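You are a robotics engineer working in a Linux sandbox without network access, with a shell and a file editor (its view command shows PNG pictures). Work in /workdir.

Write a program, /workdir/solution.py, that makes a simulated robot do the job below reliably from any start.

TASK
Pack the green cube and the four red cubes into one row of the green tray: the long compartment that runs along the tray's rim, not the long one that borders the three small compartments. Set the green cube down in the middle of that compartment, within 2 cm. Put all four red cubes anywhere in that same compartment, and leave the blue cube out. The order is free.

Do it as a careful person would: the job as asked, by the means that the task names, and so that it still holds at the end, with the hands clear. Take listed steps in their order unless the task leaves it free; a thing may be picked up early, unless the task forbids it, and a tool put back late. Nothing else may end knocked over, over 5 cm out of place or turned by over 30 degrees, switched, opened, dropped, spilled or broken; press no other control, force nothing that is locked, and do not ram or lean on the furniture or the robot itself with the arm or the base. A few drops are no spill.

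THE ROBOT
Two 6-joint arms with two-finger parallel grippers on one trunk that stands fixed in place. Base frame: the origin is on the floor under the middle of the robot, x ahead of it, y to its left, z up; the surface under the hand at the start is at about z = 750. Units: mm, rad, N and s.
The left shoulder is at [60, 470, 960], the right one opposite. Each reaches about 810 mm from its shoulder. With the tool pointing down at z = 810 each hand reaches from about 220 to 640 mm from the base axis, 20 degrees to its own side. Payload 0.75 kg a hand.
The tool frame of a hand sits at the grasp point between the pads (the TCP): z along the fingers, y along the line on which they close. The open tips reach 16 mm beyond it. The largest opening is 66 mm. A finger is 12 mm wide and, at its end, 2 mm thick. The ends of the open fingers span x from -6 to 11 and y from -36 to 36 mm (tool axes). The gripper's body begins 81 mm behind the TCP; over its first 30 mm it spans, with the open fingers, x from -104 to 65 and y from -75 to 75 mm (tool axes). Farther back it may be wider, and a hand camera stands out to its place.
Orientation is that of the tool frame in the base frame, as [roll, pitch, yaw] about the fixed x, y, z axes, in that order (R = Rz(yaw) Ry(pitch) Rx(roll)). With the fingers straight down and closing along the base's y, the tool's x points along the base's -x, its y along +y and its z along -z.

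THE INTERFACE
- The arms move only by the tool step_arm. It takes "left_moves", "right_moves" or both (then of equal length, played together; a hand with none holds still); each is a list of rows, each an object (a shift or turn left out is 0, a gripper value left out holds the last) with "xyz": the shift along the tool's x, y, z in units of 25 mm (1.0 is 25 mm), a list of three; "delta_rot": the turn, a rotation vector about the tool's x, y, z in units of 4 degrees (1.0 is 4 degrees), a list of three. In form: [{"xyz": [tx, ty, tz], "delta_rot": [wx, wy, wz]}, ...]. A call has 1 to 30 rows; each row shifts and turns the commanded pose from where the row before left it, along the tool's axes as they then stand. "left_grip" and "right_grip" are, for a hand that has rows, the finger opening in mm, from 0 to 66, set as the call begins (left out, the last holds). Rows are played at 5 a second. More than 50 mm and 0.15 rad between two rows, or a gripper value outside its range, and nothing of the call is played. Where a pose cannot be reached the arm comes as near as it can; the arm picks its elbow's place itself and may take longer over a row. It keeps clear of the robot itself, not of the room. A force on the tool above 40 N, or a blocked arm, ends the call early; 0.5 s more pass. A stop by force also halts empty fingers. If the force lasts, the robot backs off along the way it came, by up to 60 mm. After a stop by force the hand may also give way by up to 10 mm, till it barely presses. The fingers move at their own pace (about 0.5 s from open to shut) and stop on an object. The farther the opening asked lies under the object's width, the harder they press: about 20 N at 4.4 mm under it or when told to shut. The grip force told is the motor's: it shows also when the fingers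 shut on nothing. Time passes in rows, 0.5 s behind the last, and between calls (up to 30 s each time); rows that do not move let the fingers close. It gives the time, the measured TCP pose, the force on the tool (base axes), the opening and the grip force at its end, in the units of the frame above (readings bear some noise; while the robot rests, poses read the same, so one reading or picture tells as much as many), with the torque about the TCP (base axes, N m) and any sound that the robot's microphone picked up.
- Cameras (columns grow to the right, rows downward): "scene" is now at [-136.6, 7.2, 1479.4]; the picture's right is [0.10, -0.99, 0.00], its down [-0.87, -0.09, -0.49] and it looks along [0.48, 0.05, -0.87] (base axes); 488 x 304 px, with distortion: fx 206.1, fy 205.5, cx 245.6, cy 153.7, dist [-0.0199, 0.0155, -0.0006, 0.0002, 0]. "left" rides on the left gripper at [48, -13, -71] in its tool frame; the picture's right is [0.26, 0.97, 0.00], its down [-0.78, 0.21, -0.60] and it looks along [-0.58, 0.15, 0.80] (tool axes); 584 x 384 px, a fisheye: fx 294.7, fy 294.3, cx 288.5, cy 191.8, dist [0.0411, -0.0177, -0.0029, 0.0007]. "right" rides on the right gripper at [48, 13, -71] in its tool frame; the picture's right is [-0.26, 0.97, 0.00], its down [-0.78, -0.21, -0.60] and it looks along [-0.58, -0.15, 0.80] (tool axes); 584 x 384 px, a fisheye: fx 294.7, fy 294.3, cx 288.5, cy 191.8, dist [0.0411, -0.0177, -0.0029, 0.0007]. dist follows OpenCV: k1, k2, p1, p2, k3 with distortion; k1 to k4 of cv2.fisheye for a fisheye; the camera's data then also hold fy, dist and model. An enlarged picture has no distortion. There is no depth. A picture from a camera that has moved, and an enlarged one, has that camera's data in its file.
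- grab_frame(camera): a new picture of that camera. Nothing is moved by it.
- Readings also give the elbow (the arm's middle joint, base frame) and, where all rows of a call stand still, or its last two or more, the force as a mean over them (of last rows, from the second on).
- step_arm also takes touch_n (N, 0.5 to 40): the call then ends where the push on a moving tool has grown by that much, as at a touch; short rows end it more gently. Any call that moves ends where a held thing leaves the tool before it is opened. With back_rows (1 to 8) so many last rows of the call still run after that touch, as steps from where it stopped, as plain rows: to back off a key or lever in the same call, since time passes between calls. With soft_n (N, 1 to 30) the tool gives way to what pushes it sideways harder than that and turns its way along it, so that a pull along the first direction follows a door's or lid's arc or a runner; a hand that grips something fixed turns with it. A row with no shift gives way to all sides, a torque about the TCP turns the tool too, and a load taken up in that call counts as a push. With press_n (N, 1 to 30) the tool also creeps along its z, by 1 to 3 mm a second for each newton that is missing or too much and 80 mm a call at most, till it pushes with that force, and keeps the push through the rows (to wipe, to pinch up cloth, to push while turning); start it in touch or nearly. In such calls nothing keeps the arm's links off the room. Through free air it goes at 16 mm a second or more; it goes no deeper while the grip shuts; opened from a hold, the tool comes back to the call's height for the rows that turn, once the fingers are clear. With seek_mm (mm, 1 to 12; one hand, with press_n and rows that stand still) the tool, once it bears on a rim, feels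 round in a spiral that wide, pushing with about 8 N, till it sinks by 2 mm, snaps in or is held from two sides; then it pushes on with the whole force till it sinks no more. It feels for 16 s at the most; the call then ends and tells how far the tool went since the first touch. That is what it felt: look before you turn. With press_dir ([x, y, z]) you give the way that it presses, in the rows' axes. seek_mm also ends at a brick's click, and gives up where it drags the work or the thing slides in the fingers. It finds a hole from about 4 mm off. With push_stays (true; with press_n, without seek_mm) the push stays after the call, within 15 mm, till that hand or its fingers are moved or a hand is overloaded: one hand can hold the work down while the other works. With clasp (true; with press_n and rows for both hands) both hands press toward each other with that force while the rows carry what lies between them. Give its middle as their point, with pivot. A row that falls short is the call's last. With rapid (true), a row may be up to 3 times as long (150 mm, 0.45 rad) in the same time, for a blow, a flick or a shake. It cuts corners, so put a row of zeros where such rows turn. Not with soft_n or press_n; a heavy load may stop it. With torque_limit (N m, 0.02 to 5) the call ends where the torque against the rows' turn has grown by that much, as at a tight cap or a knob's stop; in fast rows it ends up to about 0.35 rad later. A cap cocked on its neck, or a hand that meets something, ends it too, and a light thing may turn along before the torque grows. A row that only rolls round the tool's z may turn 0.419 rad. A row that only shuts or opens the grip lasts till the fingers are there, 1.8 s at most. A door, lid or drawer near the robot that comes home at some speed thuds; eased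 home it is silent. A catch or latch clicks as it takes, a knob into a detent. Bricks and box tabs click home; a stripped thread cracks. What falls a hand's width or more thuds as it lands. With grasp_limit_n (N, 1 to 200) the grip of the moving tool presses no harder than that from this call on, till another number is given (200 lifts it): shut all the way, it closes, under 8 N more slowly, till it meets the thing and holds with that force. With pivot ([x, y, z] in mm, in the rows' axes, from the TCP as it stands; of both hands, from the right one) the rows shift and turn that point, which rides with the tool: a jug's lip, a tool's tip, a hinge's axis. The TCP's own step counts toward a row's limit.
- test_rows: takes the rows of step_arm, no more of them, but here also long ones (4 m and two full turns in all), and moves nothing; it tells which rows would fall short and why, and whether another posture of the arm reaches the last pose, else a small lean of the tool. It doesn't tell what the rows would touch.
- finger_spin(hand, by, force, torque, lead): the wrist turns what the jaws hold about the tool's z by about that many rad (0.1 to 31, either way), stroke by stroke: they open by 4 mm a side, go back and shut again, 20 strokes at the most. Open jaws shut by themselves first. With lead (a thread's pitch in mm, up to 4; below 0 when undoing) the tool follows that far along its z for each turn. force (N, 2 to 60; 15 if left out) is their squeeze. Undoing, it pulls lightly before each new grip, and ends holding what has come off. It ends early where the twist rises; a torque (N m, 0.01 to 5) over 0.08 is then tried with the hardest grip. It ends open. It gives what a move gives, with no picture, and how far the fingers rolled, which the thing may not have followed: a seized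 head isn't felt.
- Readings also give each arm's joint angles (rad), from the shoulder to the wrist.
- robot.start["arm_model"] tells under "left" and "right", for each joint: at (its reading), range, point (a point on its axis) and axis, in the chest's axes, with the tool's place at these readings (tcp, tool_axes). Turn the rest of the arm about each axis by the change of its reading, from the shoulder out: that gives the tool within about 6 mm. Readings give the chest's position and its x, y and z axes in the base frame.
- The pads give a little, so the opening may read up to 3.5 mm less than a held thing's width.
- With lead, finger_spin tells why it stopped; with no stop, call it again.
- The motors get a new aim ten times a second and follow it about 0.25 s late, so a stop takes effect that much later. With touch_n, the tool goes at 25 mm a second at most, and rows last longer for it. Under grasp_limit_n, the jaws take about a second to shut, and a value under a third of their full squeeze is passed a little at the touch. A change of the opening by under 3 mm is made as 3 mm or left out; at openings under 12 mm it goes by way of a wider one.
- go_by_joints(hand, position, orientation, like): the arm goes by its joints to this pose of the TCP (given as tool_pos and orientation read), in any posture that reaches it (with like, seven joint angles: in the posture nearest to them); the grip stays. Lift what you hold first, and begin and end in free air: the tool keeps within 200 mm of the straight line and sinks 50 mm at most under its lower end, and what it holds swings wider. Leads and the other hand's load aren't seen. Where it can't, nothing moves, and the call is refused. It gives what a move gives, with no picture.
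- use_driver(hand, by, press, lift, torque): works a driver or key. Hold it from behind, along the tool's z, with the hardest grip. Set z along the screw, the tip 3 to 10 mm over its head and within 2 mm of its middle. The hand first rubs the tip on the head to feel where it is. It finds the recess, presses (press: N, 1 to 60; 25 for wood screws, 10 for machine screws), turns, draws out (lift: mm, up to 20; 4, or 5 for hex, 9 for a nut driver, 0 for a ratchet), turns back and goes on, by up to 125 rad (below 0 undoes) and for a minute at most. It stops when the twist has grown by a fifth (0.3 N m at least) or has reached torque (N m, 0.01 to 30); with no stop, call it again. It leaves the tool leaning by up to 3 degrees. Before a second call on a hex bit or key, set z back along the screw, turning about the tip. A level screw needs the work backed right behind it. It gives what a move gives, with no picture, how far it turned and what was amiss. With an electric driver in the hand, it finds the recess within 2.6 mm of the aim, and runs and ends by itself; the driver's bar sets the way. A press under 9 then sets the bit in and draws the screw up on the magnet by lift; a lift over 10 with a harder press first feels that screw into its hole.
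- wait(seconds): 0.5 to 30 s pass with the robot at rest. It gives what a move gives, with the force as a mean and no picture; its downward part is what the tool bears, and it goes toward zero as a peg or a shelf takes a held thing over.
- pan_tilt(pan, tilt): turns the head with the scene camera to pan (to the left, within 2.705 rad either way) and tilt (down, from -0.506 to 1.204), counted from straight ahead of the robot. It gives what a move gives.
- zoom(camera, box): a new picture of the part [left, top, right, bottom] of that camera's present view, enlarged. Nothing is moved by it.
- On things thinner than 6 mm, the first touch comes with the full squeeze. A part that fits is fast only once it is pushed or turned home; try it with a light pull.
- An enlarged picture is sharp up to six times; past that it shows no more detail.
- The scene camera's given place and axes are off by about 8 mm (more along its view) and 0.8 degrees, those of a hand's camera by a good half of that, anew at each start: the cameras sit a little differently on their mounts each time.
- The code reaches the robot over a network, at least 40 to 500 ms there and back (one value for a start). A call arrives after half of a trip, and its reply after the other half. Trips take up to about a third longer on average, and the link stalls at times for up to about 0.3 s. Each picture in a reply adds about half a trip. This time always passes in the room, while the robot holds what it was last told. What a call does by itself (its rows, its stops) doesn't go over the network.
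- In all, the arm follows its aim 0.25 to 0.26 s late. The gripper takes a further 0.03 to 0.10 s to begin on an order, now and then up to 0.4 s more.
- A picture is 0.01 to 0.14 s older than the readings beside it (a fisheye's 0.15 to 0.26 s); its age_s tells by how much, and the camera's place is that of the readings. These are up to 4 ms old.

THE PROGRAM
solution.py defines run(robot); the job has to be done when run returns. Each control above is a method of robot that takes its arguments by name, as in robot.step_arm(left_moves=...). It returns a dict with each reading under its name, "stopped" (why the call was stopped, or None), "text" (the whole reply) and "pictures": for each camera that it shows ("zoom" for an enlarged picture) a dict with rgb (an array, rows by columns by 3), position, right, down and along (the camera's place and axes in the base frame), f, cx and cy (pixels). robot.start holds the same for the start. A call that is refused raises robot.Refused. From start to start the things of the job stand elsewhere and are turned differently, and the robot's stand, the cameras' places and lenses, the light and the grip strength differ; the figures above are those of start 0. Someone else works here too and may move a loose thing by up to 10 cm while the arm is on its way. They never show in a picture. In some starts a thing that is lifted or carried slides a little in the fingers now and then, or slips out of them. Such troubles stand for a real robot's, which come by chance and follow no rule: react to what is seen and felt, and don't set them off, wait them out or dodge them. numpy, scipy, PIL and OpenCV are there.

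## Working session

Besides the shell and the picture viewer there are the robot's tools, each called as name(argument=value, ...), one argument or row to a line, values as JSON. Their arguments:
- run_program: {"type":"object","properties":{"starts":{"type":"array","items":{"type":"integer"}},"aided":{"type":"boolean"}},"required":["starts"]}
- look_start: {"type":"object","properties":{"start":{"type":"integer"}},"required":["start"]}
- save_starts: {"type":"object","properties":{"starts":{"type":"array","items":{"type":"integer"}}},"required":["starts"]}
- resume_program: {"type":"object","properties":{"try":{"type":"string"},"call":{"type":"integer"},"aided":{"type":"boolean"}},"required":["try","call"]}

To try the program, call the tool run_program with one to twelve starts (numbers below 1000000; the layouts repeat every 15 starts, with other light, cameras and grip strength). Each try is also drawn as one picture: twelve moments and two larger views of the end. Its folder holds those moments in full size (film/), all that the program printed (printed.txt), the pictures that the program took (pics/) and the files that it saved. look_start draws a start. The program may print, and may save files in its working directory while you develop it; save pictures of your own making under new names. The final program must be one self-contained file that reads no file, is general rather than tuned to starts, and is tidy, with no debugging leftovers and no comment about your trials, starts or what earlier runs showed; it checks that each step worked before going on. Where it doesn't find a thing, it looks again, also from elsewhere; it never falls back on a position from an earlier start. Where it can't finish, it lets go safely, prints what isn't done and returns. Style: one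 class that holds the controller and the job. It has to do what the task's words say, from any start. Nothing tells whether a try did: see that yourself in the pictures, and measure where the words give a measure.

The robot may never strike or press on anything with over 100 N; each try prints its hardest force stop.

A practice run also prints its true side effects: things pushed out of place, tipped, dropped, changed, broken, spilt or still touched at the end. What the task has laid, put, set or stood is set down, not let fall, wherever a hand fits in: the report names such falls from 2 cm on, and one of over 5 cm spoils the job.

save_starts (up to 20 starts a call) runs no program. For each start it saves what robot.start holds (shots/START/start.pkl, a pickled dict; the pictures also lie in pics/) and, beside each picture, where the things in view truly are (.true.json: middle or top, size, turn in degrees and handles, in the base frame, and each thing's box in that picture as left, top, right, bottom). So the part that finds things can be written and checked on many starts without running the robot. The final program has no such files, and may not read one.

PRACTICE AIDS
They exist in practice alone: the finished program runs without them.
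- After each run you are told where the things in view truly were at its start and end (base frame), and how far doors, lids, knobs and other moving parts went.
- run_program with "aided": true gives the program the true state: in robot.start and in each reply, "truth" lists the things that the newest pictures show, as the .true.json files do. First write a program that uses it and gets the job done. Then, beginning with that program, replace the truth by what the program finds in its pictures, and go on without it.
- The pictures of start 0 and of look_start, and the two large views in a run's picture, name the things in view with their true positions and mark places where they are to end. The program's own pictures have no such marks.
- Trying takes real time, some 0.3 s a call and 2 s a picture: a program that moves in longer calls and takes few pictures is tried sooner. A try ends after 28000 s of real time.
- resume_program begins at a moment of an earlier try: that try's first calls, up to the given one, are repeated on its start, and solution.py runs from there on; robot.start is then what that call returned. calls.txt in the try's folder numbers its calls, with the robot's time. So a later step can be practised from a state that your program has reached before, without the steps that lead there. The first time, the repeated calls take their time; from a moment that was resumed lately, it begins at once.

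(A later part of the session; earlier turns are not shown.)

run_program(
  starts=[1,3,4,5,6,7,8,9,10,11,12,13],
)

```text
start 1: the program ran to its end; ended at 323 s after 278 calls; force stops 0; side effects: none; picture: runs/007_start1/film.png
truly, at the start (base frame, mm): cube middle [320.0, -79.0, 765.0], turned 162.0 degrees; tray's long outer compartment top [447.0, 270.0, 754.0], turned 27.0 degrees; cube middle [386.0, -31.0, 765.0], turned -96.0 degrees; cube middle [385.0, -69.0, 765.0], turned -90.0 degrees; cube middle [384.0, -108.0, 765.0], turned -88.0 degrees; cube middle [387.0, -147.0, 765.0], turned -87.0 degrees; compartment tray middle [482.0, 202.0, 767.0], turned 27.0 degrees; cube middle [531.0, -80.0, 765.0], turned -90.0 degrees
truly, at the end (base frame, mm): cube middle [445.0, 269.0, 769.0], turned -153.0 degrees; tray's long outer compartment top [447.0, 270.0, 754.0], turned 27.0 degrees; cube middle [401.0, 247.0, 769.0], turned -62.0 degrees; cube middle [492.0, 292.0, 769.0], turned -62.0 degrees; cube middle [536.0, 317.0, 769.0], turned -63.0 degrees; cube middle [355.0, 223.0, 769.0], turned 27.0 degrees; read key middle [558.0, 512.0, 776.0], slid to -0.0 (shut 0.0, open 2.0); colour reader middle [580.0, 530.0, 765.0], turned -90.0 degrees; sorting board middle [510.0, 760.0, 758.0], turned -90.0 degrees; compartment tray middle [482.0, 202.0, 767.0], turned 27.0 degrees
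truly, parts that move: read key slides from 0 (shut) to 2 (open) mm: -0 at the start, -0 to -0 on the way, -0 at the end; turntable key slides from 0 (shut) to 2 (open) mm: -0 at the start, -0 to -0 on the way, -0 at the end; turntable plate turns from 0 (shut) to 360 (open) degrees: 0 at the start, 0 to 0 on the way, 0 at the end
#278 Done: the green cube is in the middle of the row, with the four red ones beside it.

start 3: the program ran to its end; ended at 288 s after 226 calls; force stops 0; side effects: none; picture: runs/007_start3/film.png
truly, at the start (base frame, mm): cube middle [239.0, 62.0, 765.0], turned 110.0 degrees; tray's long outer compartment top [515.0, 413.0, 754.0], turned -12.0 degrees; cube middle [476.0, 107.0, 765.0], turned -96.0 degrees; cube middle [474.0, 68.0, 765.0], turned -90.0 degrees; cube middle [474.0, 29.0, 765.0], turned -88.0 degrees; cube middle [476.0, -10.0, 765.0], turned -87.0 degrees; compartment tray middle [498.0, 338.0, 767.0], turned -12.0 degrees; read key middle [558.0, 562.0, 776.0], slid to -0.0 (shut 0.0, open 2.0); cube middle [620.0, 57.0, 765.0], turned -90.0 degrees; colour reader middle [580.0, 580.0, 765.0], turned -90.0 degrees; barrel plug middle [700.0, -118.0, 755.0], turned 108.0 degrees
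truly, at the end (base frame, mm): cube middle [513.0, 416.0, 769.0], turned -14.0 degrees; tray's long outer compartment top [516.0, 413.0, 754.0], turned -13.0 degrees; cube middle [412.0, 436.0, 769.0], turned 78.0 degrees; cube middle [560.0, 404.0, 769.0], turned 76.0 degrees; cube middle [458.0, 420.0, 769.0], turned -104.0 degrees; cube middle [613.0, 392.0, 769.0], turned 77.0 degrees; read key middle [558.0, 562.0, 776.0], slid to -0.0 (shut 0.0, open 2.0); compartment tray middle [499.0, 338.0, 767.0], turned -13.0 degrees; colour reader middle [580.0, 580.0, 765.0], turned -90.0 degrees; sorting board middle [510.0, 810.0, 758.0], turned -90.0 degrees
truly, parts that move: read key slides from 0 (shut) to 2 (open) mm: -0 at the start, -0 to -0 on the way, -0 at the end; turntable key slides from 0 (shut) to 2 (open) mm: -0 at the start, -0 to -0 on the way, -0 at the end; turntable plate turns from 0 (shut) to 360 (open) degrees: 0 at the start, 0 to 0 on the way, 0 at the end
#226 Done: the green cube is in the middle of the row, with the four red ones beside it.

start 4: the program ran to its end; ended at 306 s after 218 calls; force stops 0; side effects: none; picture: runs/007_start4/film.png
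truly, at the start (base frame, mm): cube middle [295.0, 68.0, 765.0], turned 160.0 degrees; tray's long outer compartment top [592.0, 383.0, 754.0], turned -70.0 degrees; cube middle [526.0, 111.0, 765.0], turned -96.0 degrees; cube middle [524.0, 72.0, 765.0], turned -90.0 degrees; cube middle [524.0, 33.0, 765.0], turned -88.0 degrees; cube middle [526.0, -6.0, 765.0], turned -87.0 degrees; compartment tray middle [520.0, 357.0, 767.0], turned -70.0 degrees; cube middle [670.0, 61.0, 765.0], turned -90.0 degrees
truly, at the end (base frame, mm): cube middle [592.0, 384.0, 769.0], turned -70.0 degrees; tray's long outer compartment top [592.0, 383.0, 754.0], turned -70.0 degrees; cube middle [557.0, 480.0, 769.0], turned 19.0 degrees; cube middle [608.0, 335.0, 769.0], turned 20.0 degrees; cube middle [573.0, 432.0, 769.0], turned 20.0 degrees; cube middle [628.0, 285.0, 769.0], turned 20.0 degrees; compartment tray middle [520.0, 357.0, 767.0], turned -70.0 degrees; read key middle [608.0, 612.0, 776.0], slid to -0.0 (shut 0.0, open 2.0); colour reader middle [630.0, 630.0, 765.0], turned -90.0 degrees
truly, parts that move: read key slides from 0 (shut) to 2 (open) mm: -0 at the start, -0 to -0 on the way, -0 at the end; turntable key slides from 0 (shut) to 2 (open) mm: -0 at the start, -0 to -0 on the way, -0 at the end; turntable plate turns from 0 (shut) to 360 (open) degrees: 0 at the start, 0 to 0 on the way, 0 at the end
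#218 Done: the green cube is in the middle of the row, with the four red ones beside it.

start 5: the program ran to its end; ended at 292 s after 252 calls; force stops 0; side effects: none; picture: runs/007_start5/film.png
truly, at the start (base frame, mm): cube middle [298.0, 9.0, 765.0], turned 29.0 degrees; tray's long outer compartment top [386.0, 378.0, 754.0], turned 92.0 degrees; cube middle [532.0, 69.0, 765.0], turned -96.0 degrees; cube middle [530.0, 31.0, 765.0], turned -90.0 degrees; cube middle [530.0, -8.0, 765.0], turned -88.0 degrees; cube middle [533.0, -47.0, 765.0], turned -87.0 degrees; compartment tray middle [463.0, 381.0, 767.0], turned 92.0 degrees; cube middle [677.0, 20.0, 765.0], turned -90.0 degrees; barrel plug middle [700.0, -68.0, 755.0], turned 108.0 degrees
truly, at the end (base frame, mm): cube middle [387.0, 377.0, 769.0], turned 93.0 degrees; tray's long outer compartment top [386.0, 378.0, 754.0], turned 92.0 degrees; cube middle [386.0, 429.0, 769.0], turned 1.0 degrees; cube middle [389.0, 326.0, 769.0], turned 2.0 degrees; cube middle [391.0, 276.0, 769.0], turned 3.0 degrees; cube middle [382.0, 481.0, 769.0], turned 2.0 degrees; compartment tray middle [463.0, 381.0, 767.0], turned 92.0 degrees; read key middle [558.0, 612.0, 776.0], slid to -0.0 (shut 0.0, open 2.0); colour reader middle [580.0, 630.0, 765.0], turned -90.0 degrees
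truly, parts that move: read key slides from 0 (shut) to 2 (open) mm: -0 at the start, -0 to -0 on the way, -0 at the end; turntable key slides from 0 (shut) to 2 (open) mm: -0 at the start, -0 to -0 on the way, -0 at the end
#252 Done: the green cube is in the middle of the row, with the four red ones beside it.

start 6: the program ran to its end; ended at 314 s after 277 calls; force stops 0; side effects: none; picture: runs/007_start6/film.png
truly, at the start (base frame, mm): cube middle [256.0, 37.0, 765.0], turned 147.0 degrees; tray's long outer compartment top [525.0, -41.0, 754.0], turned 135.0 degrees; cube middle [470.0, -133.0, 765.0], turned -141.0 degrees; cube middle [441.0, -158.0, 765.0], turned -135.0 degrees; cube middle [414.0, -186.0, 765.0], turned -132.0 degrees; cube middle [387.0, -215.0, 765.0], turned -132.0 degrees; cube middle [537.0, -269.0, 765.0], turned -135.0 degrees; compartment tray middle [579.0, 13.0, 767.0], turned 135.0 degrees; barrel plug middle [411.0, -508.0, 755.0], turned 63.0 degrees; ferrite bead middle [467.0, -530.0, 756.0], turned 65.0 degrees; bauble middle [744.0, -465.0, 1032.0], turned -146.0 degrees; bauble middle [733.0, -506.0, 1110.0], turned -137.0 degrees
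truly, at the end (base frame, mm): cube middle [522.0, -50.0, 769.0], turned 46.0 degrees; tray's long outer compartment top [523.0, -50.0, 754.0], turned 135.0 degrees; cube middle [486.0, -8.0, 769.0], turned -135.0 degrees; cube middle [447.0, 23.0, 769.0], turned -45.0 degrees; cube middle [595.0, -118.0, 769.0], turned -136.0 degrees; cube middle [558.0, -86.0, 769.0], turned -135.0 degrees; barrel plug middle [411.0, -508.0, 755.0], turned 63.0 degrees; ferrite bead middle [467.0, -530.0, 756.0], turned 65.0 degrees; bauble middle [656.0, -589.0, 1032.0], turned -105.0 degrees; cube middle [537.0, -269.0, 765.0], turned -135.0 degrees; pine cone ornament middle [698.0, -571.0, 878.0], turned -114.0 degrees; bauble middle [744.0, -465.0, 1032.0], turned -146.0 degrees
truly, parts that move: read key slides from 0 (shut) to 2 (open) mm: -0 at the start, -0 to -0 on the way, -0 at the end; turntable plate turns from 0 (shut) to 360 (open) degrees: 0 at the start, 0 to 0 on the way, 0 at the end
#100 Setback: the right hand stays 10 mm off its goal
#163 Setback: the right hand stays 15 mm off its goal
#188 Setback: the right hand stays 11 mm off its goal
#277 Done: the green cube is in the middle of the row, with the four red ones beside it.

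start 7: the program ran to its end; ended at 412 s after 296 calls; force stops 0; side effects: none; picture: runs/007_start7/film.png
truly, at the start (base frame, mm): cube middle [294.0, -41.0, 765.0], turned 48.0 degrees; tray's long outer compartment top [410.0, 122.0, 754.0], turned 170.0 degrees; cube middle [479.0, 19.0, 765.0], turned -96.0 degrees; cube middle [477.0, -19.0, 765.0], turned -90.0 degrees; cube middle [477.0, -58.0, 765.0], turned -88.0 degrees; cube middle [480.0, -97.0, 765.0], turned -87.0 degrees; compartment tray middle [424.0, 198.0, 767.0], turned 170.0 degrees
truly, at the end (base frame, mm): cube middle [411.0, 124.0, 769.0], turned -11.0 degrees; tray's long outer compartment top [411.0, 122.0, 754.0], turned 170.0 degrees; cube middle [459.0, 114.0, 769.0], turned -100.0 degrees; cube middle [509.0, 103.0, 769.0], turned -101.0 degrees; cube middle [356.0, 133.0, 769.0], turned -8.0 degrees; cube middle [308.0, 142.0, 769.0], turned -100.0 degrees; read key middle [508.0, 562.0, 776.0], slid to -0.0 (shut 0.0, open 2.0); colour reader middle [530.0, 580.0, 765.0], turned -90.0 degrees; compartment tray middle [424.0, 198.0, 767.0], turned 170.0 degrees; sorting board middle [460.0, 810.0, 758.0], turned -90.0 degrees
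truly, parts that move: read key slides from 0 (shut) to 2 (open) mm: -0 at the start, -0 to -0 on the way, -0 at the end; turntable key slides from 0 (shut) to 2 (open) mm: -0 at the start, -0 to -0 on the way, -0 at the end
#296 Done: the green cube is in the middle of the row, with the four red ones beside it.

start 8: the program ran to its end; ended at 572 s after 368 calls; force stops 0; side effects: none; picture: runs/007_start8/film.png
truly, at the start (base frame, mm): cube middle [296.0, -87.0, 765.0], turned 52.0 degrees; tray's long outer compartment top [495.0, 317.0, 754.0], turned -46.0 degrees; cube middle [476.0, -41.0, 765.0], turned -96.0 degrees; cube middle [474.0, -79.0, 765.0], turned -90.0 degrees; cube middle [474.0, -119.0, 765.0], turned -88.0 degrees; cube middle [476.0, -157.0, 765.0], turned -87.0 degrees; cube middle [620.0, -91.0, 765.0], turned -90.0 degrees; compartment tray middle [440.0, 264.0, 767.0], turned -46.0 degrees; barrel plug middle [700.0, -68.0, 755.0], turned 108.0 degrees; ferrite bead middle [754.0, -45.0, 756.0], turned 110.0 degrees
truly, at the end (base frame, mm): cube middle [493.0, 319.0, 769.0], turned -136.0 degrees; tray's long outer compartment top [495.0, 317.0, 754.0], turned -46.0 degrees; cube middle [565.0, 244.0, 769.0], turned 44.0 degrees; cube middle [454.0, 355.0, 769.0], turned -46.0 degrees; cube middle [422.0, 392.0, 769.0], turned 44.0 degrees; cube middle [527.0, 282.0, 769.0], turned 134.0 degrees; read key middle [558.0, 612.0, 776.0], slid to -0.0 (shut 0.0, open 2.0); colour reader middle [580.0, 630.0, 765.0], turned -90.0 degrees; compartment tray middle [440.0, 264.0, 767.0], turned -46.0 degrees; sorting board middle [510.0, 860.0, 758.0], turned -90.0 degrees
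truly, parts that move: read key slides from 0 (shut) to 2 (open) mm: -0 at the start, -0 to -0 on the way, -0 at the end; turntable key slides from 0 (shut) to 2 (open) mm: -0 at the start, -0 to -0 on the way, -0 at the end
#368 Done: the green cube is in the middle of the row, with the four red ones beside it.

start 9: the program ran to its end; ended at 459 s after 377 calls; force stops 0; side effects: none; picture: runs/007_start9/film.png
truly, at the start (base frame, mm): cube middle [274.0, -130.0, 765.0], turned 74.0 degrees; tray's long outer compartment top [411.0, 153.0, 754.0], turned 85.0 degrees; cube middle [426.0, -110.0, 765.0], turned -96.0 degrees; cube middle [424.0, -148.0, 765.0], turned -90.0 degrees; cube middle [424.0, -187.0, 765.0], turned -88.0 degrees; cube middle [426.0, -226.0, 765.0], turned -87.0 degrees; compartment tray middle [487.0, 146.0, 767.0], turned 85.0 degrees; cube middle [570.0, -159.0, 765.0], turned -90.0 degrees
truly, at the end (base frame, mm): cube middle [411.0, 155.0, 769.0], turned 174.0 degrees; tray's long outer compartment top [413.0, 151.0, 754.0], turned 85.0 degrees; cube middle [409.0, 102.0, 769.0], turned 83.0 degrees; cube middle [422.0, 255.0, 769.0], turned 85.0 degrees; cube middle [403.0, 53.0, 769.0], turned 83.0 degrees; cube middle [414.0, 207.0, 769.0], turned 175.0 degrees; read key middle [508.0, 562.0, 776.0], slid to -0.0 (shut 0.0, open 2.0); colour reader middle [530.0, 580.0, 765.0], turned -90.0 degrees; sorting board middle [460.0, 810.0, 758.0], turned -90.0 degrees
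truly, parts that move: read key slides from 0 (shut) to 2 (open) mm: -0 at the start, -0 to -0 on the way, -0 at the end; turntable key slides from 0 (shut) to 2 (open) mm: -0 at the start, -0 to -0 on the way, -0 at the end
#377 Done: the green cube is in the middle of the row, with the four red ones beside it.

start 10: the program ran to its end; ended at 422 s after 364 calls; force stops 0; side effects: none; picture: runs/007_start10/film.png
truly, at the start (base frame, mm): cube middle [295.0, -82.0, 765.0], turned -116.0 degrees; tray's long outer compartment top [456.0, 249.0, 754.0], turned 24.0 degrees; cube middle [515.0, -31.0, 765.0], turned -96.0 degrees; cube middle [513.0, -69.0, 765.0], turned -90.0 degrees; cube middle [513.0, -108.0, 765.0], turned -88.0 degrees; cube middle [516.0, -147.0, 765.0], turned -87.0 degrees; compartment tray middle [487.0, 179.0, 767.0], turned 24.0 degrees; cube middle [659.0, -80.0, 765.0], turned -90.0 degrees; barrel plug middle [700.0, -168.0, 755.0], turned 108.0 degrees
truly, at the end (base frame, mm): cube middle [455.0, 250.0, 769.0], turned -65.0 degrees; tray's long outer compartment top [456.0, 249.0, 754.0], turned 24.0 degrees; cube middle [409.0, 228.0, 769.0], turned -157.0 degrees; cube middle [547.0, 289.0, 769.0], turned -155.0 degrees; cube middle [502.0, 268.0, 769.0], turned -154.0 degrees; cube middle [361.0, 207.0, 769.0], turned -156.0 degrees; read key middle [558.0, 512.0, 776.0], slid to -0.0 (shut 0.0, open 2.0); colour reader middle [580.0, 530.0, 765.0], turned -90.0 degrees; sorting board middle [510.0, 760.0, 758.0], turned -90.0 degrees; compartment tray middle [487.0, 179.0, 767.0], turned 24.0 degrees
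truly, parts that move: read key slides from 0 (shut) to 2 (open) mm: -0 at the start, -0 to -0 on the way, -0 at the end; turntable key slides from 0 (shut) to 2 (open) mm: -0 at the start, -0 to -0 on the way, -0 at the end; turntable plate turns from 0 (shut) to 360 (open) degrees: 0 at the start, 0 to 0 on the way, 0 at the end
#364 Done: the green cube is in the middle of the row, with the four red ones beside it.

start 11: the program ran to its end; ended at 363 s after 252 calls; force stops 0; side effects: none; picture: runs/007_start11/film.png
truly, at the start (base frame, mm): cube middle [230.0, 19.0, 765.0], turned 154.0 degrees; tray's long outer compartment top [532.0, 272.0, 754.0], turned -84.0 degrees; cube middle [476.0, 72.0, 765.0], turned -96.0 degrees; cube middle [474.0, 34.0, 765.0], turned -90.0 degrees; cube middle [474.0, -6.0, 765.0], turned -88.0 degrees; cube middle [476.0, -44.0, 765.0], turned -87.0 degrees; compartment tray middle [456.0, 264.0, 767.0], turned -84.0 degrees; cube middle [620.0, 22.0, 765.0], turned -90.0 degrees; read key middle [558.0, 512.0, 776.0], slid to -0.0 (shut 0.0, open 2.0)
truly, at the end (base frame, mm): cube middle [531.0, 272.0, 769.0], turned 6.0 degrees; tray's long outer compartment top [532.0, 272.0, 754.0], turned -84.0 degrees; cube middle [535.0, 220.0, 769.0], turned 5.0 degrees; cube middle [525.0, 324.0, 769.0], turned 6.0 degrees; cube middle [520.0, 377.0, 769.0], turned 5.0 degrees; cube middle [541.0, 172.0, 769.0], turned 95.0 degrees; read key middle [558.0, 512.0, 776.0], slid to -0.0 (shut 0.0, open 2.0); colour reader middle [580.0, 530.0, 765.0], turned -90.0 degrees; compartment tray middle [456.0, 264.0, 767.0], turned -84.0 degrees; sorting board middle [510.0, 760.0, 758.0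], turned -90.0 degrees
truly, parts that move: read key slides from 0 (shut) to 2 (open) mm: -0 at the start, -0 to -0 on the way, -0 at the end; turntable key slides from 0 (shut) to 2 (open) mm: -0 at the start, -0 to -0 on the way, -0 at the end; turntable plate turns from 0 (shut) to 360 (open) degrees: 0 at the start, 0 to 0 on the way, 0 at the end
#252 Done: the green cube is in the middle of the row, with the four red ones beside it.

start 12: the program ran to its end; ended at 341 s after 291 calls; force stops 0; side effects: none; picture: runs/007_start12/film.png
truly, at the start (base frame, mm): cube middle [330.0, -3.0, 765.0], turned -61.0 degrees; tray's long outer compartment top [319.0, 279.0, 754.0], turned 93.0 degrees; cube middle [463.0, 19.0, 765.0], turned -96.0 degrees; cube middle [461.0, -19.0, 765.0], turned -90.0 degrees; cube middle [461.0, -58.0, 765.0], turned -88.0 degrees; cube middle [464.0, -97.0, 765.0], turned -87.0 degrees; compartment tray middle [396.0, 283.0, 767.0], turned 93.0 degrees; cube middle [607.0, -30.0, 765.0], turned -90.0 degrees
truly, at the end (base frame, mm): cube middle [320.0, 280.0, 769.0], turned 3.0 degrees; tray's long outer compartment top [319.0, 279.0, 754.0], turned 93.0 degrees; cube middle [322.0, 229.0, 769.0], turned 2.0 degrees; cube middle [319.0, 335.0, 769.0], turned 2.0 degrees; cube middle [315.0, 385.0, 769.0], turned -88.0 degrees; cube middle [325.0, 179.0, 769.0], turned 3.0 degrees; read key middle [508.0, 562.0, 776.0], slid to -0.0 (shut 0.0, open 2.0); colour reader middle [530.0, 580.0, 765.0], turned -90.0 degrees; compartment tray middle [396.0, 283.0, 767.0], turned 93.0 degrees; sorting board middle [460.0, 810.0, 758.0], turned -90.0 degrees
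truly, parts that move: read key slides from 0 (shut) to 2 (open) mm: -0 at the start, -0 to -0 on the way, -0 at the end; turntable key slides from 0 (shut) to 2 (open) mm: -0 at the start, -0 to -0 on the way, -0 at the end
#291 Done: the green cube is in the middle of the row, with the four red ones beside it.

start 13: the program ran to its end; ended at 421 s after 371 calls; force stops 0; side effects: none; picture: runs/007_start13/film.png
truly, at the start (base frame, mm): cube middle [320.0, -132.0, 765.0], turned 121.0 degrees; tray's long outer compartment top [537.0, 57.0, 754.0], turned -150.0 degrees; cube middle [476.0, -86.0, 765.0], turned -96.0 degrees; cube middle [474.0, -124.0, 765.0], turned -90.0 degrees; cube middle [474.0, -163.0, 765.0], turned -88.0 degrees; cube middle [476.0, -202.0, 765.0], turned -87.0 degrees; compartment tray middle [499.0, 124.0, 767.0], turned -150.0 degrees; cube middle [620.0, -135.0, 765.0], turned -90.0 degrees; barrel plug middle [700.0, -118.0, 755.0], turned 108.0 degrees
truly, at the end (base frame, mm): cube middle [535.0, 58.0, 769.0], turned 120.0 degrees; tray's long outer compartment top [537.0, 57.0, 754.0], turned -150.0 degrees; cube middle [628.0, 108.0, 769.0], turned -150.0 degrees; cube middle [583.0, 82.0, 769.0], turned -150.0 degrees; cube middle [493.0, 32.0, 769.0], turned -60.0 degrees; cube middle [448.0, 5.0, 769.0], turned -60.0 degrees; read key middle [558.0, 562.0, 776.0], slid to -0.0 (shut 0.0, open 2.0); colour reader middle [580.0, 580.0, 765.0], turned -90.0 degrees; sorting board middle [510.0, 810.0, 758.0], turned -90.0 degrees
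truly, parts that move: read key slides from 0 (shut) to 2 (open) mm: -0 at the start, -0 to -0 on the way, -0 at the end; turntable key slides from 0 (shut) to 2 (open) mm: -0 at the start, -0 to -0 on the way, -0 at the end
#371 Done: the green cube is in the middle of the row, with the four red ones beside it.
```

```bash
cd /workdir; grep -n -B16 -A3 '>> Setback' runs/007_start6/trace.txt | cut -c1-170 | head -70; grep -h -E 'SURVEY|PICK|PUT' runs/007_start6/trace.txt | cut -c1-200
```

```text
71-        mv#78 r [ 560.9 -102.9  843. ] miss [-3.8 -1.  -2.4] [-0.4  0.7  0.1] F [-1.   0.2 -9.9] w 37.8
72-        mv#82 r [ 300. -520.  970.] miss [-4.1  0.7 -2.3] [ 0.6  0.9 -0.1] F [ 3.9  0.3 -7.9] w 37.8
73-SURVEY#87 t=94 tray [584.4  -6.8] 134.8 g[257.4  23.3] rT[-51.5  78.1] rT[57.7 74. ] r[ 416.7 -204.5] r[ 444.6 -176.8] b[ 542. -291.]
74-  PICK red right@[ 416.7 -204.5] hd47 lean35 bank0 d328 op66.0 c0.8
75-    grip#88 66.0 -> 65.8 0.1 [ 295.8 -520.1  968.7]
76-        mv#90 r [ 386.8 -237.1  868.2] miss [-4.4 -0.2 -5.5] [-0.8  0.7 -0.1] F [-8.9 -7.1  4.8] w 65.8
77-      fit#91 tray [-1.3 -0.6  2.4] [0.5 0.1 0.4] t87/87 g30/30 r19/19 r19/19 r28/28 r23/23 b42/42
78-        mv#92 r [ 412.8 -209.1  813.2] miss [-2.  -7.7 -2.8] [-2.2  1.3 -0.8] F [-7.  -6.8  6.8] w 65.8
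79-        mv#93 r [ 412.8 -209.1  813.2] miss [-0.4 -7.9 -4.9] [-2.7  0.5 -0.8] F [-5.7 -6.6  5.6] w 65.8
80-        mv#94 r [ 412.8 -209.1  813.2] miss [-1.7 -6.2 -4.5] [-2.4  1.  -0.7] F [-7.5 -3.8  4.2] w 65.8
81-        mv#95 r [ 412.8 -209.1  813.2] miss [-1.7 -6.6 -4.7] [-2.5  0.9 -0.7] F [-1.3 -1.3  1.7] w 65.8
82-      fit#96 tray [0.  3.5 0.7] [ 0.8 -0.   0.2] t77/78 g0/0 r16/16 r12/12 r29/29 r22/22 b42/42
83-        mv#97 r [ 412.7 -209.2  802.3] miss [-2.4 -7.5 -2.1] [-2.5  1.4 -1.1] F [ 0.  -0.7  1.2] w 65.8
84-        mv#98 r [ 412.7 -209.2  802.3] miss [-3.6 -7.3 -5.4] [-2.8  1.6 -0.6] F [-1.  -1.4  2.9] w 65.8
85-        mv#99 r [ 412.7 -209.2  802.3] miss [-4.3 -6.8 -5.3] [-2.5  1.8 -0.6] F [-1.4 -0.1  2.3] w 65.8
86-        mv#100 r [ 412.7 -209.2  802.3] miss [-4.5 -6.9 -5.6] [-2.6  1.7 -0.4] F [-3.9 -1.9  2.7] w 65.8
87:>> Setback: the right hand stays 10 mm off its goal
88-        mv#101 r [ 408.2 -216.1  810.7] miss [ -4.1  -3.4 -15.4] [-0.8  1.2  0.1] F [ 8.2  9.  -9.5] w 65.8
89-        mv#102 r [ 408.2 -216.1  826.7] miss [-2.3 -4.4 -1.9] [-1.1  0.7 -0.6] F [  0.    0.9 -10.2] w 65.8
90-        mv#103 r [ 408.2 -216.1  843. ] miss [-1.   0.4 -1.4] [ 0.5 -0.   0.3] F [ 1.6  4.2 -9.2] w 65.8
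--
122-        mv#140 r [525.3 -65.4 789.2] miss [ -2.5  -1.8 -16.4] [-0.7  0.9  0. ] F [ 5.4  4.  -4.7] w 37.8
123-        mv#141 r [525.3 -65.4 805.2] miss [ -2.6  -1.6 -11.7] [-0.8  0.9  0.1] F [ 5.9  5.5 -8.3] w 37.8
124-        mv#142 r [525.3 -65.4 843. ] miss [-1.2 -1.3 -1.9] [-0.1  0.1 -0.1] F [ 1.6  2.1 -9.3] w 37.8
125-        mv#146 r [ 300. -520.  970.] miss [-1.7 -0.8  1.3] [ 0.3 -0.5 -0.3] F [13.2 -0.7  0. ] w 37.8
126-SURVEY#151 t=166 tray [584.4  -6.8] 134.8 gT[ 1.5 77.7] rT[57.8 74. ] rT[-51.3  78.2] r[ 416.7 -204.5] r[ 444.6 -176.7] b[ 542. -291.]
127-  PICK red right@[ 444.6 -176.7] hd45 lean35 bank0 d365 op66.0 c2.2
128-    grip#152 66.0 -> 65.8 0.1 [ 297.1 -520.8  970.9]
129-        mv#155 r [ 413.3 -207.9  868.2] miss [-0.6  0.1  0.2] [-0.5  0.2  0.2] F [-8.9 -7.4  5. ] w 65.8
130-      fit#156 tray [-1.3 -0.3  0. ] [ 0.2 -0.1  0.2] t104/104 g23/23 r8/11 r19/20 r6/6 r24/24 b42/42
131-        mv#157 r [ 440.4 -181.2  813.2] miss [ 1.1 -2.4 -1.7] [-0.2 -0.4 -0.4] F [-8.3 -5.4  7.2] w 65.8
132-      fit#158 tray [-0.   3.   1.1] [0.6 0.1 0.2] t74/74 g23/23 r7/7 r15/17 r6/6 r24/24 b26/26
133-        mv#159 r [ 440.5 -181.5  802.2] miss [ 1.6 -3.  -0.2] [-0.6 -0.  -0.2] F [-5.9 -5.3  6.4] w 65.8
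134-        mv#160 r [ 440.5 -181.5  792.2] miss [ 3.6 -9.  -2.5] [-1.9 -0.  -1.3] F [-2.9 -4.1  6.1] w 65.8
135-        mv#161 r [ 440.5 -181.5  792.2] miss [  2.8 -10.   -3.2] [-2.1  0.3 -1.5] F [1.9 1.4 7.3] w 65.8
136-        mv#162 r [ 440.5 -181.5  792.2] miss [  8.3 -13.4  -1.8] [-4.5 -2.2 -4.1] F [-1.1  0.2  1.4] w 65.8
137-        mv#163 r [ 440.5 -181.5  792.2] miss [  5.3 -13.2  -4.4] [-4.  -1.8 -1.8] F [-2.5  1.7  2.3] w 65.8
138:>> Setback: the right hand stays 15 mm off its goal
139-        mv#164 r [ 445.8 -194.7  801.9] miss [ -3.5  -7.  -18. ] [-1.8  0.8 -0.4] F [ 7.1  4.1 -8.4] w 65.8
140-        mv#165 r [ 445.8 -194.7  817.9] miss [-1.  -1.5 -2.5] [-0.3  0.5  0. ] F [ 4.2  3.1 -7.9] w 65.8
141-        mv#166 r [ 445.8 -194.7  843. ] miss [-0.9 -2.  -1.3] [ 0.1  0.3 -0.5] F [  1.1  -1.9 -10.1] w 65.8
142-        mv#169 r [ 300. -520.  970.] miss [-1.9 -1.1 -2.5] [ 0.5  0.3 -0.1] F [  3.6   1.2 -10.2] w 65.8
143-SURVEY#174 t=192 tray [584.4  -6.9] 134.8 gT[ 1.5 77.7] rT[57.8 74. ] r[ 417.  -206.7] rT[-51.4  78.2] r[ 448.6 -179.7] b[ 542.  -291.1]
144-  PICK red right@[ 448.6 -179.7] hd46 lean35 bank0 d367 op66.0 c5.6
145-        mv#177 r [ 417.7 -211.4  868.2] miss [ 0.7 -1.1 -0.7] [ 0.   0.  -0.2] F [-9.  -7.4  4.7] w 65.8
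146-      fit#178 tray [-0.5 -1.7 -0.5] [-0.3 -0.1 -0.1] t100/100 g20/20 r8/8 r7/7 r20/20 r25/25 b42/42
147-        mv#179 r [ 444.3 -184.1  813.2] miss [ 2.7  0.7 -1.4] [-0.3 -0.1 -0.4] F [-8.9 -5.8  5.4] w 65.8
148-      fit#180 tray [0.  1.8 0.3] [0.4 0.1 0. ] t76/77 g18/18 r5/5 r6/6 r16/17 r25/25 b26/26
149-        mv#181 r [ 444.4 -184.2  802.2] miss [ 4.9 -1.7  1.9] [-0.7 -0.7 -0.7] F [ 3.6 -1.8  5.2] w 65.8
150-        mv#182 r [ 444.4 -184.2  802.2] miss [ 1.  -3.6 -1.7] [-1.2 -0.3 -0.4] F [ 0.6 -0.5  3.4] w 65.8
151-        mv#183 r [ 444.4 -184.2  802.2] miss [ 0.7 -5.8 -2.7] [-1.3  0.1 -1. ] F [ 2.6 -0.6  3.1] w 65.8
152-        mv#184 r [ 444.4 -184.2  802.2] miss [-0.  -6.4 -3.4] [-1.5  0.2 -1. ] F [2.1 0.  2.9] w 65.8
153-        mv#185 r [ 444.4 -184.2  792.2] miss [  0.1 -10.7  -4.5] [-2.5  0.4 -1.3] F [-1.7 -2.9  5.1] w 65.8
154-        mv#186 r [ 444.4 -184.2  792.2] miss [  0.  -10.5  -4.4] [-2.6  0.5 -1.3] F [-7.1 -5.   3.8] w 65.8
155-        mv#187 r [ 444.4 -184.2  792.2] miss [  1.7 -11.9  -4.3] [-2.9  0.2 -1.8] F [-3.8 -3.4  5.9] w 65.8
156-        mv#188 r [ 444.4 -184.2  792.2] miss [ 1.4 -9.6 -4.6] [-2.9  0.1 -1.4] F [-1.6 -1.4  6.3] w 65.8
157:>> Setback: the right hand stays 11 mm off its goal
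158-        mv#189 r [ 445.8 -193.8  801.7] miss [  0.   -5.7 -15.6] [-2.3 -0.1 -1. ] F [ 8.5  5.8 -9.2] w 65.8
159-        mv#190 r [ 445.8 -193.8  817.7] miss [-2.5  0.2 -1.5] [-0.2 -0.   0.1] F [ 4.2  4.2 -9.8] w 65.8
160-        mv#191 r [ 445.8 -193.8  843. ] miss [-1.9 -1.4 -2.5] [-0.1  0.7 -0. ] F [ -0.3  -0.1 -11.6] w 65.8
SURVEY#12 t=12 tray [585.3  -6.2] 134.8 g[257.4  23.2] r[ 473.2 -151.2] r[ 390.3 -233.6] r[ 416.9 -204.3] r[ 444.9 -176.5] b[ 542.1 -291. ]
  PICK red right@[ 473.2 -151.2] hd38 lean24 bank0 d436 op66.0 c0.4
  PUT final right@[495. -24.] hd45 lean24 bank0 d538 op38.0 c2.1
SURVEY#51 t=55 tray [584.8  -6.5] 134.9 g[257.4  23.2] rT[57.7 74. ] r[ 390.2 -233.6] r[ 444.6 -176.8] r[ 416.9 -204.3] b[ 542.  -291.1]
  PICK red right@[ 390.2 -233.6] hd49 lean35 bank0 d291 op66.0 c0.8
  PUT final right@[566.6 -96.6] hd45 lean35 bank0 d511 op38.0 c2.2
SURVEY#87 t=94 tray [584.4  -6.8] 134.8 g[257.4  23.3] rT[-51.5  78.1] rT[57.7 74. ] r[ 416.7 -204.5] r[ 444.6 -176.8] b[ 542. -291.]
  PICK red right@[ 416.7 -204.5] hd47 lean35 bank0 d328 op66.0 c0.8
SURVEY#111 t=119 tray [584.5  -6.7] 134.8 g[257.4  23.2] rT[57.8 74. ] rT[-51.4  78.2] r[ 416.7 -204.5] r[ 444.6 -176.7] b[ 542. -291.]
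  PICK green right@[257.4  23.2] hd149 lean35 bank0 d526 op66.0 c2.5
  PUT final right@[530.2 -60.7] hd45 lean35 bank0 d504 op38.0 c2.1
SURVEY#151 t=166 tray [584.4  -6.8] 134.8 gT[ 1.5 77.7] rT[57.8 74. ] rT[-51.3  78.2] r[ 416.7 -204.5] r[ 444.6 -176.7] b[ 542. -291.]
  PICK red right@[ 444.6 -176.7] hd45 lean35 bank0 d365 op66.0 c2.2
SURVEY#174 t=192 tray [584.4  -6.9] 134.8 gT[ 1.5 77.7] rT[57.8 74. ] r[ 417.  -206.7] rT[-51.4  78.2] r[ 448.6 -179.7] b[ 542.  -291.1]
  PICK red right@[ 448.6 -179.7] hd46 lean35 bank0 d367 op66.0 c5.6
SURVEY#199 t=221 tray [584.4  -6.9] 134.8 gT[ 1.4 77.6] rT[57.7 74. ] r[ 417.1 -206.7] rT[-51.4  78.2] r[ 448.6 -179.7] b[ 542. -291.]
  PICK red right@[ 417.1 -206.7] hd47 lean35 bank0 d327 op66.0 c7.2
  PUT final right@[ 602.6 -133.9] hd45 lean35 bank0 d522 op34.0 c3.3
SURVEY#237 t=266 tray [585.6 -15.5] 134.8 gT[ 3.6 76.9] r[ 448.6 -179.8] rT[59.9 72.9] rT[-98.1  74.9] rT[-48.4  77.5] b[ 542. -291.]
  PICK red right@[ 448.6 -179.8] hd-45 lean35 bank0 d484 op66.0 c1.8
  PUT final right@[456.6   5.8] hd45 lean35 bank0 d500 op34.0 c6.3
SURVEY#277 t=313 tray [583.  -15.2] 135.1 gT[ 3.1 76.8] rT[-98.5  74.6] rT[59.4 73. ] rT[-48.8  77.3] rT[109.3  78.1] b[ 542. -291.]
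```

```bash
cd /workdir && for s in 3 9 7; do echo == $s; grep -h -E 'SURVEY|PUT final' runs/007_start$s/trace.txt | cut -c1-90; done; for d in runs/007_*; do echo $d $(grep ' load ' $d/trace.txt | sed 's/ *load//' | awk 'NR%2==0' | tr -d '\n' | tr -s ' '); done
```

```text
== 3
SURVEY#13 t=13 tray [501.2 336.5] -12.5 g[241.7  59.3] r[477.4  26.8] r[477.4  66.2] r[479
  PUT final left@[517.8 411.2] hd77 lean0 bank0 d462 op38.0 c0.0
SURVEY#61 t=77 tray [501.2 336.5] -12.5 gT[-5.4 80.3] r[477.4  26.8] r[477.4  66.2] r[479.
  PUT final left@[417.2 433.6] hd77 lean12 bank0 d357 op38.0 c0.1
SURVEY#102 t=130 tray [501.2 336.6] -12.5 gT[-5.4 80.3] r[477.4  26.8] r[479.5 -12.6] r[47
  PUT final left@[567.6 400.1] hd77 lean24 bank0 d512 op38.0 c0.9
SURVEY#142 t=181 tray [501.2 336.6] -12.5 gT[-5.3 80.3] r[477.4  26.8] r[479.5 -12.6] rT[4
  PUT final left@[465.  422.9] hd-103 lean24 bank0 d425 op34.0 c2.4
SURVEY#182 t=231 tray [501.2 336.5] -12.5 gT[-3.7 80. ] r[479.5 -12.6] rT[45.6 77.6] rT[-1
  PUT final left@[618.4 388.9] hd77 lean24 bank-10 d531 op38.0 c4.4
SURVEY#226 t=286 tray [502.  336.2] -12.6 gT[-3.7 80. ] rT[100.   78.4] rT[-106.9   76.8] 
== 9
SURVEY#13 t=13 tray [496.4 139.5] 85.2 g[ 285.1 -138.1] r[ 437.3 -117.4] r[ 435.6 -155.3] 
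SURVEY#50 t=62 tray [496.4 139.5] 85.2 g[ 285.1 -138.1] r[ 435.6 -155.4] r[ 438.2 -233.2] 
  PUT final left@[415.9  95.1] hd-5 lean12 bank0 d485 op38.0 c0.1
SURVEY#89 t=111 tray [496.4 139.5] 85.2 g[ 285.1 -138.1] r[ 435.6 -155.4] rT[-48.9  76.6] 
  PUT final left@[420.2 145.9] hd-5 lean35 bank0 d396 op34.0 c2.3
SURVEY#129 t=161 tray [496.2 139.6] 85.1 gT[ 3.7 79. ] r[ 435.6 -155.4] rT[-48.9  76.6] r[
SURVEY#166 t=207 tray [496.1 139.6] 85.1 gT[ 3.8 79. ] r[ 436.  -194.3] rT[-48.9  76.6] r[
  PUT final left@[428.6 248.7] hd-5 lean0 bank0 d430 op38.0 c0.0
SURVEY#207 t=258 tray [496.1 139.6] 85.1 gT[ 3.7 79. ] rT[104.7  77. ] r[ 436.  -194.4] rT
SURVEY#247 t=305 tray [496.2 139.6] 85.1 gT[ 3.7 79. ] r[ 438.3 -233.3] rT[104.7  77.1] rT
  PUT final left@[411.2  43.4] hd-5 lean12 bank0 d523 op38.0 c0.3
SURVEY#291 t=358 tray [496.1 139.6] 85.1 gT[ 3.8 79. ] r[ 438.2 -233.3] rT[104.6  77. ] rT
SURVEY#335 t=408 tray [496.1 139.6] 85.2 gT[ 3.8 79. ] rT[104.7  77. ] rT[-98.5  77.7] rT[
  PUT final left@[424.4 199.9] hd-5 lean0 bank0 d454 op38.0 c0.7
SURVEY#377 t=458 tray [498.7 137.7] 85.0 gT[ 3.7 78.9] rT[-98.5  77.7] rT[-48.9  76.6] rT[
== 7
SURVEY#13 t=14 tray [437.5 213.5] 171.1 g[308.3 -28.5] r[494.8  -3.1] r[496. -43.] r[495.8
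  PUT final left@[425.7 138. ] hd-99 lean12 bank0 d472 op38.0 c0.1
SURVEY#51 t=69 tray [437.4 213.6] 171.1 gT[ 3.5 74.9] r[494.8  -3.1] r[496. -43.] r[495.9 
  PUT final left@[476.  130.1] hd-99 lean24 bank0 d499 op38.0 c0.8
SURVEY#89 t=125 tray [437.5 213.5] 171.2 gT[ 3.4 75. ] r[494.8  -3.1] r[496. -43.] r[500.2
SURVEY#134 t=187 tray [437.5 213.5] 171.2 gT[ 3.4 74.9] r[494.8  -3.1] r[295.1   1.4] r[49
  PUT final left@[324.  153.8] hd-99 lean12 bank0 d385 op38.0 c0.1
SURVEY#173 t=241 tray [437.5 213.5] 171.1 gT[ 3.4 74.9] r[494.9  -3.2] r[496. -43.] rT[-47
SURVEY#215 t=299 tray [437.5 213.5] 171.2 gT[ 3.4 75. ] r[494.8  -3.1] r[256.8  41.5] rT[-
  PUT final left@[372.4 146.2] hd-99 lean0 bank0 d450 op38.0 c0.6
SURVEY#257 t=357 tray [437.8 213.3] 171.2 gT[ 3.5 75. ] r[494.8  -3.1] rT[-47.9  75. ] rT[
  PUT final left@[527.9 121.9] hd-99 lean24 bank10 d517 op34.0 c4.0
SURVEY#296 t=410 tray [437.9 213.3] 171.2 gT[ 3.5 75. ] rT[-99.1  78. ] rT[60.7 75.4] rT[-
runs/007_start1 [ 2.4 -0. 15.6] [-0.6 0.1 9.1] [ 2.2 0.3 10.7] [-1.9 -0. 8. ] [-0.6 -0. 8.4] [ 0.9 -0.1 8.7] [-0.3 -0. 10.1]
runs/007_start10 [-1.8 -0.1 8.6] [-1.3 0. 9.4] [ 0.4 -0. 9.8] [-1.3 -0. 9. ] [-1. -0. 6.] [-2.5 -0.1 8.2] [-0.3 -0. 7.3] [-2.4 -0.1 7.3] [ 1.3 -0. 6.8]
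runs/007_start11 [-0.8 0.1 9.9] [-2.4 -0. 8.5] [4.5 0.2 9.2] [-1.2 -0.1 5.7] [-1.2 -0.2 9.2] [0. 0. 8.7]
runs/007_start12 [-1.1 0.1 10.3] [-0.7 0. 12.2] [-2.1 -0.1 8.7] [-0.4 -0. 7.5] [2.1 0. 7.8] [-0.7 0. 7. ] [-1.2 0. 9.2]
runs/007_start13 [-0.1 0. 9.5] [-1. -0.1 6.4] [-0.2 -0. 7.5] [-0.5 -0.2 5.6] [ 1.8 0.1 10. ] [-1.6 -0. 8.9] [ 0.5 -0.1 8. ] [-1.7 -0. 7.6] [ 0.5 -0.2 8. ]
runs/007_start3 [-6.4 0.1 6.9] [-1.3 0.1 7.9] [-1. -0. 8.1] [-0.3 -0. 8.3] [-0.1 0.2 8.4]
runs/007_start4 [-1.2 -0.1 13.3] [ 0.5 0.2 10.4] [-0.3 -0.1 7.4] [-0. -0.1 8.7] [ 0. -0.2 11. ]
runs/007_start5 [-0.1 0.3 6.1] [ 1.9 0.1 11.1] [1.6 0.1 3.7] [-0.9 -0.3 4.9] [-0.8 -0. 8.5] [ 0.8 -0. 10.5]
runs/007_start6 [-1. 0.2 8.1] [-1.5 0. 10.2] [-2.3 -0. 7.8] [-6.5 -0. 8.2] [-0. 0.1 7.6]
runs/007_start7 [0.1 0. 9. ] [ 2.3 0.2 13.4] [ 2.8 -0.3 10.5] [ 0.2 0.1 13.5] [-0.7 -0.2 9.4] [-2.2 0. 9.3] [-1.3 -0. 7.5]
runs/007_start8 [-1.2 0.2 11. ] [-0.7 -0. 7. ] [-1.5 0.3 8.4] [-0.7 -0.1 10.1] [-0.5 0.4 8.5] [-0.6 0.1 6.9] [-0.6 0.5 9.9] [-1.3 0. 8.1] [-0.6 0.4 8. ]
runs/007_start9 [ 1.3 -0. 13.9] [-1.1 -5. 8.2] [ 0.5 -4.9 10.3] [ 0.6 -0.1 12.8] [-0.2 -4.9 10. ] [-0.9 -0. 9.3] [ 0.4 -4.9 7.5] [0.6 0. 7.7] [-2.8 -4.8 8.5]
```

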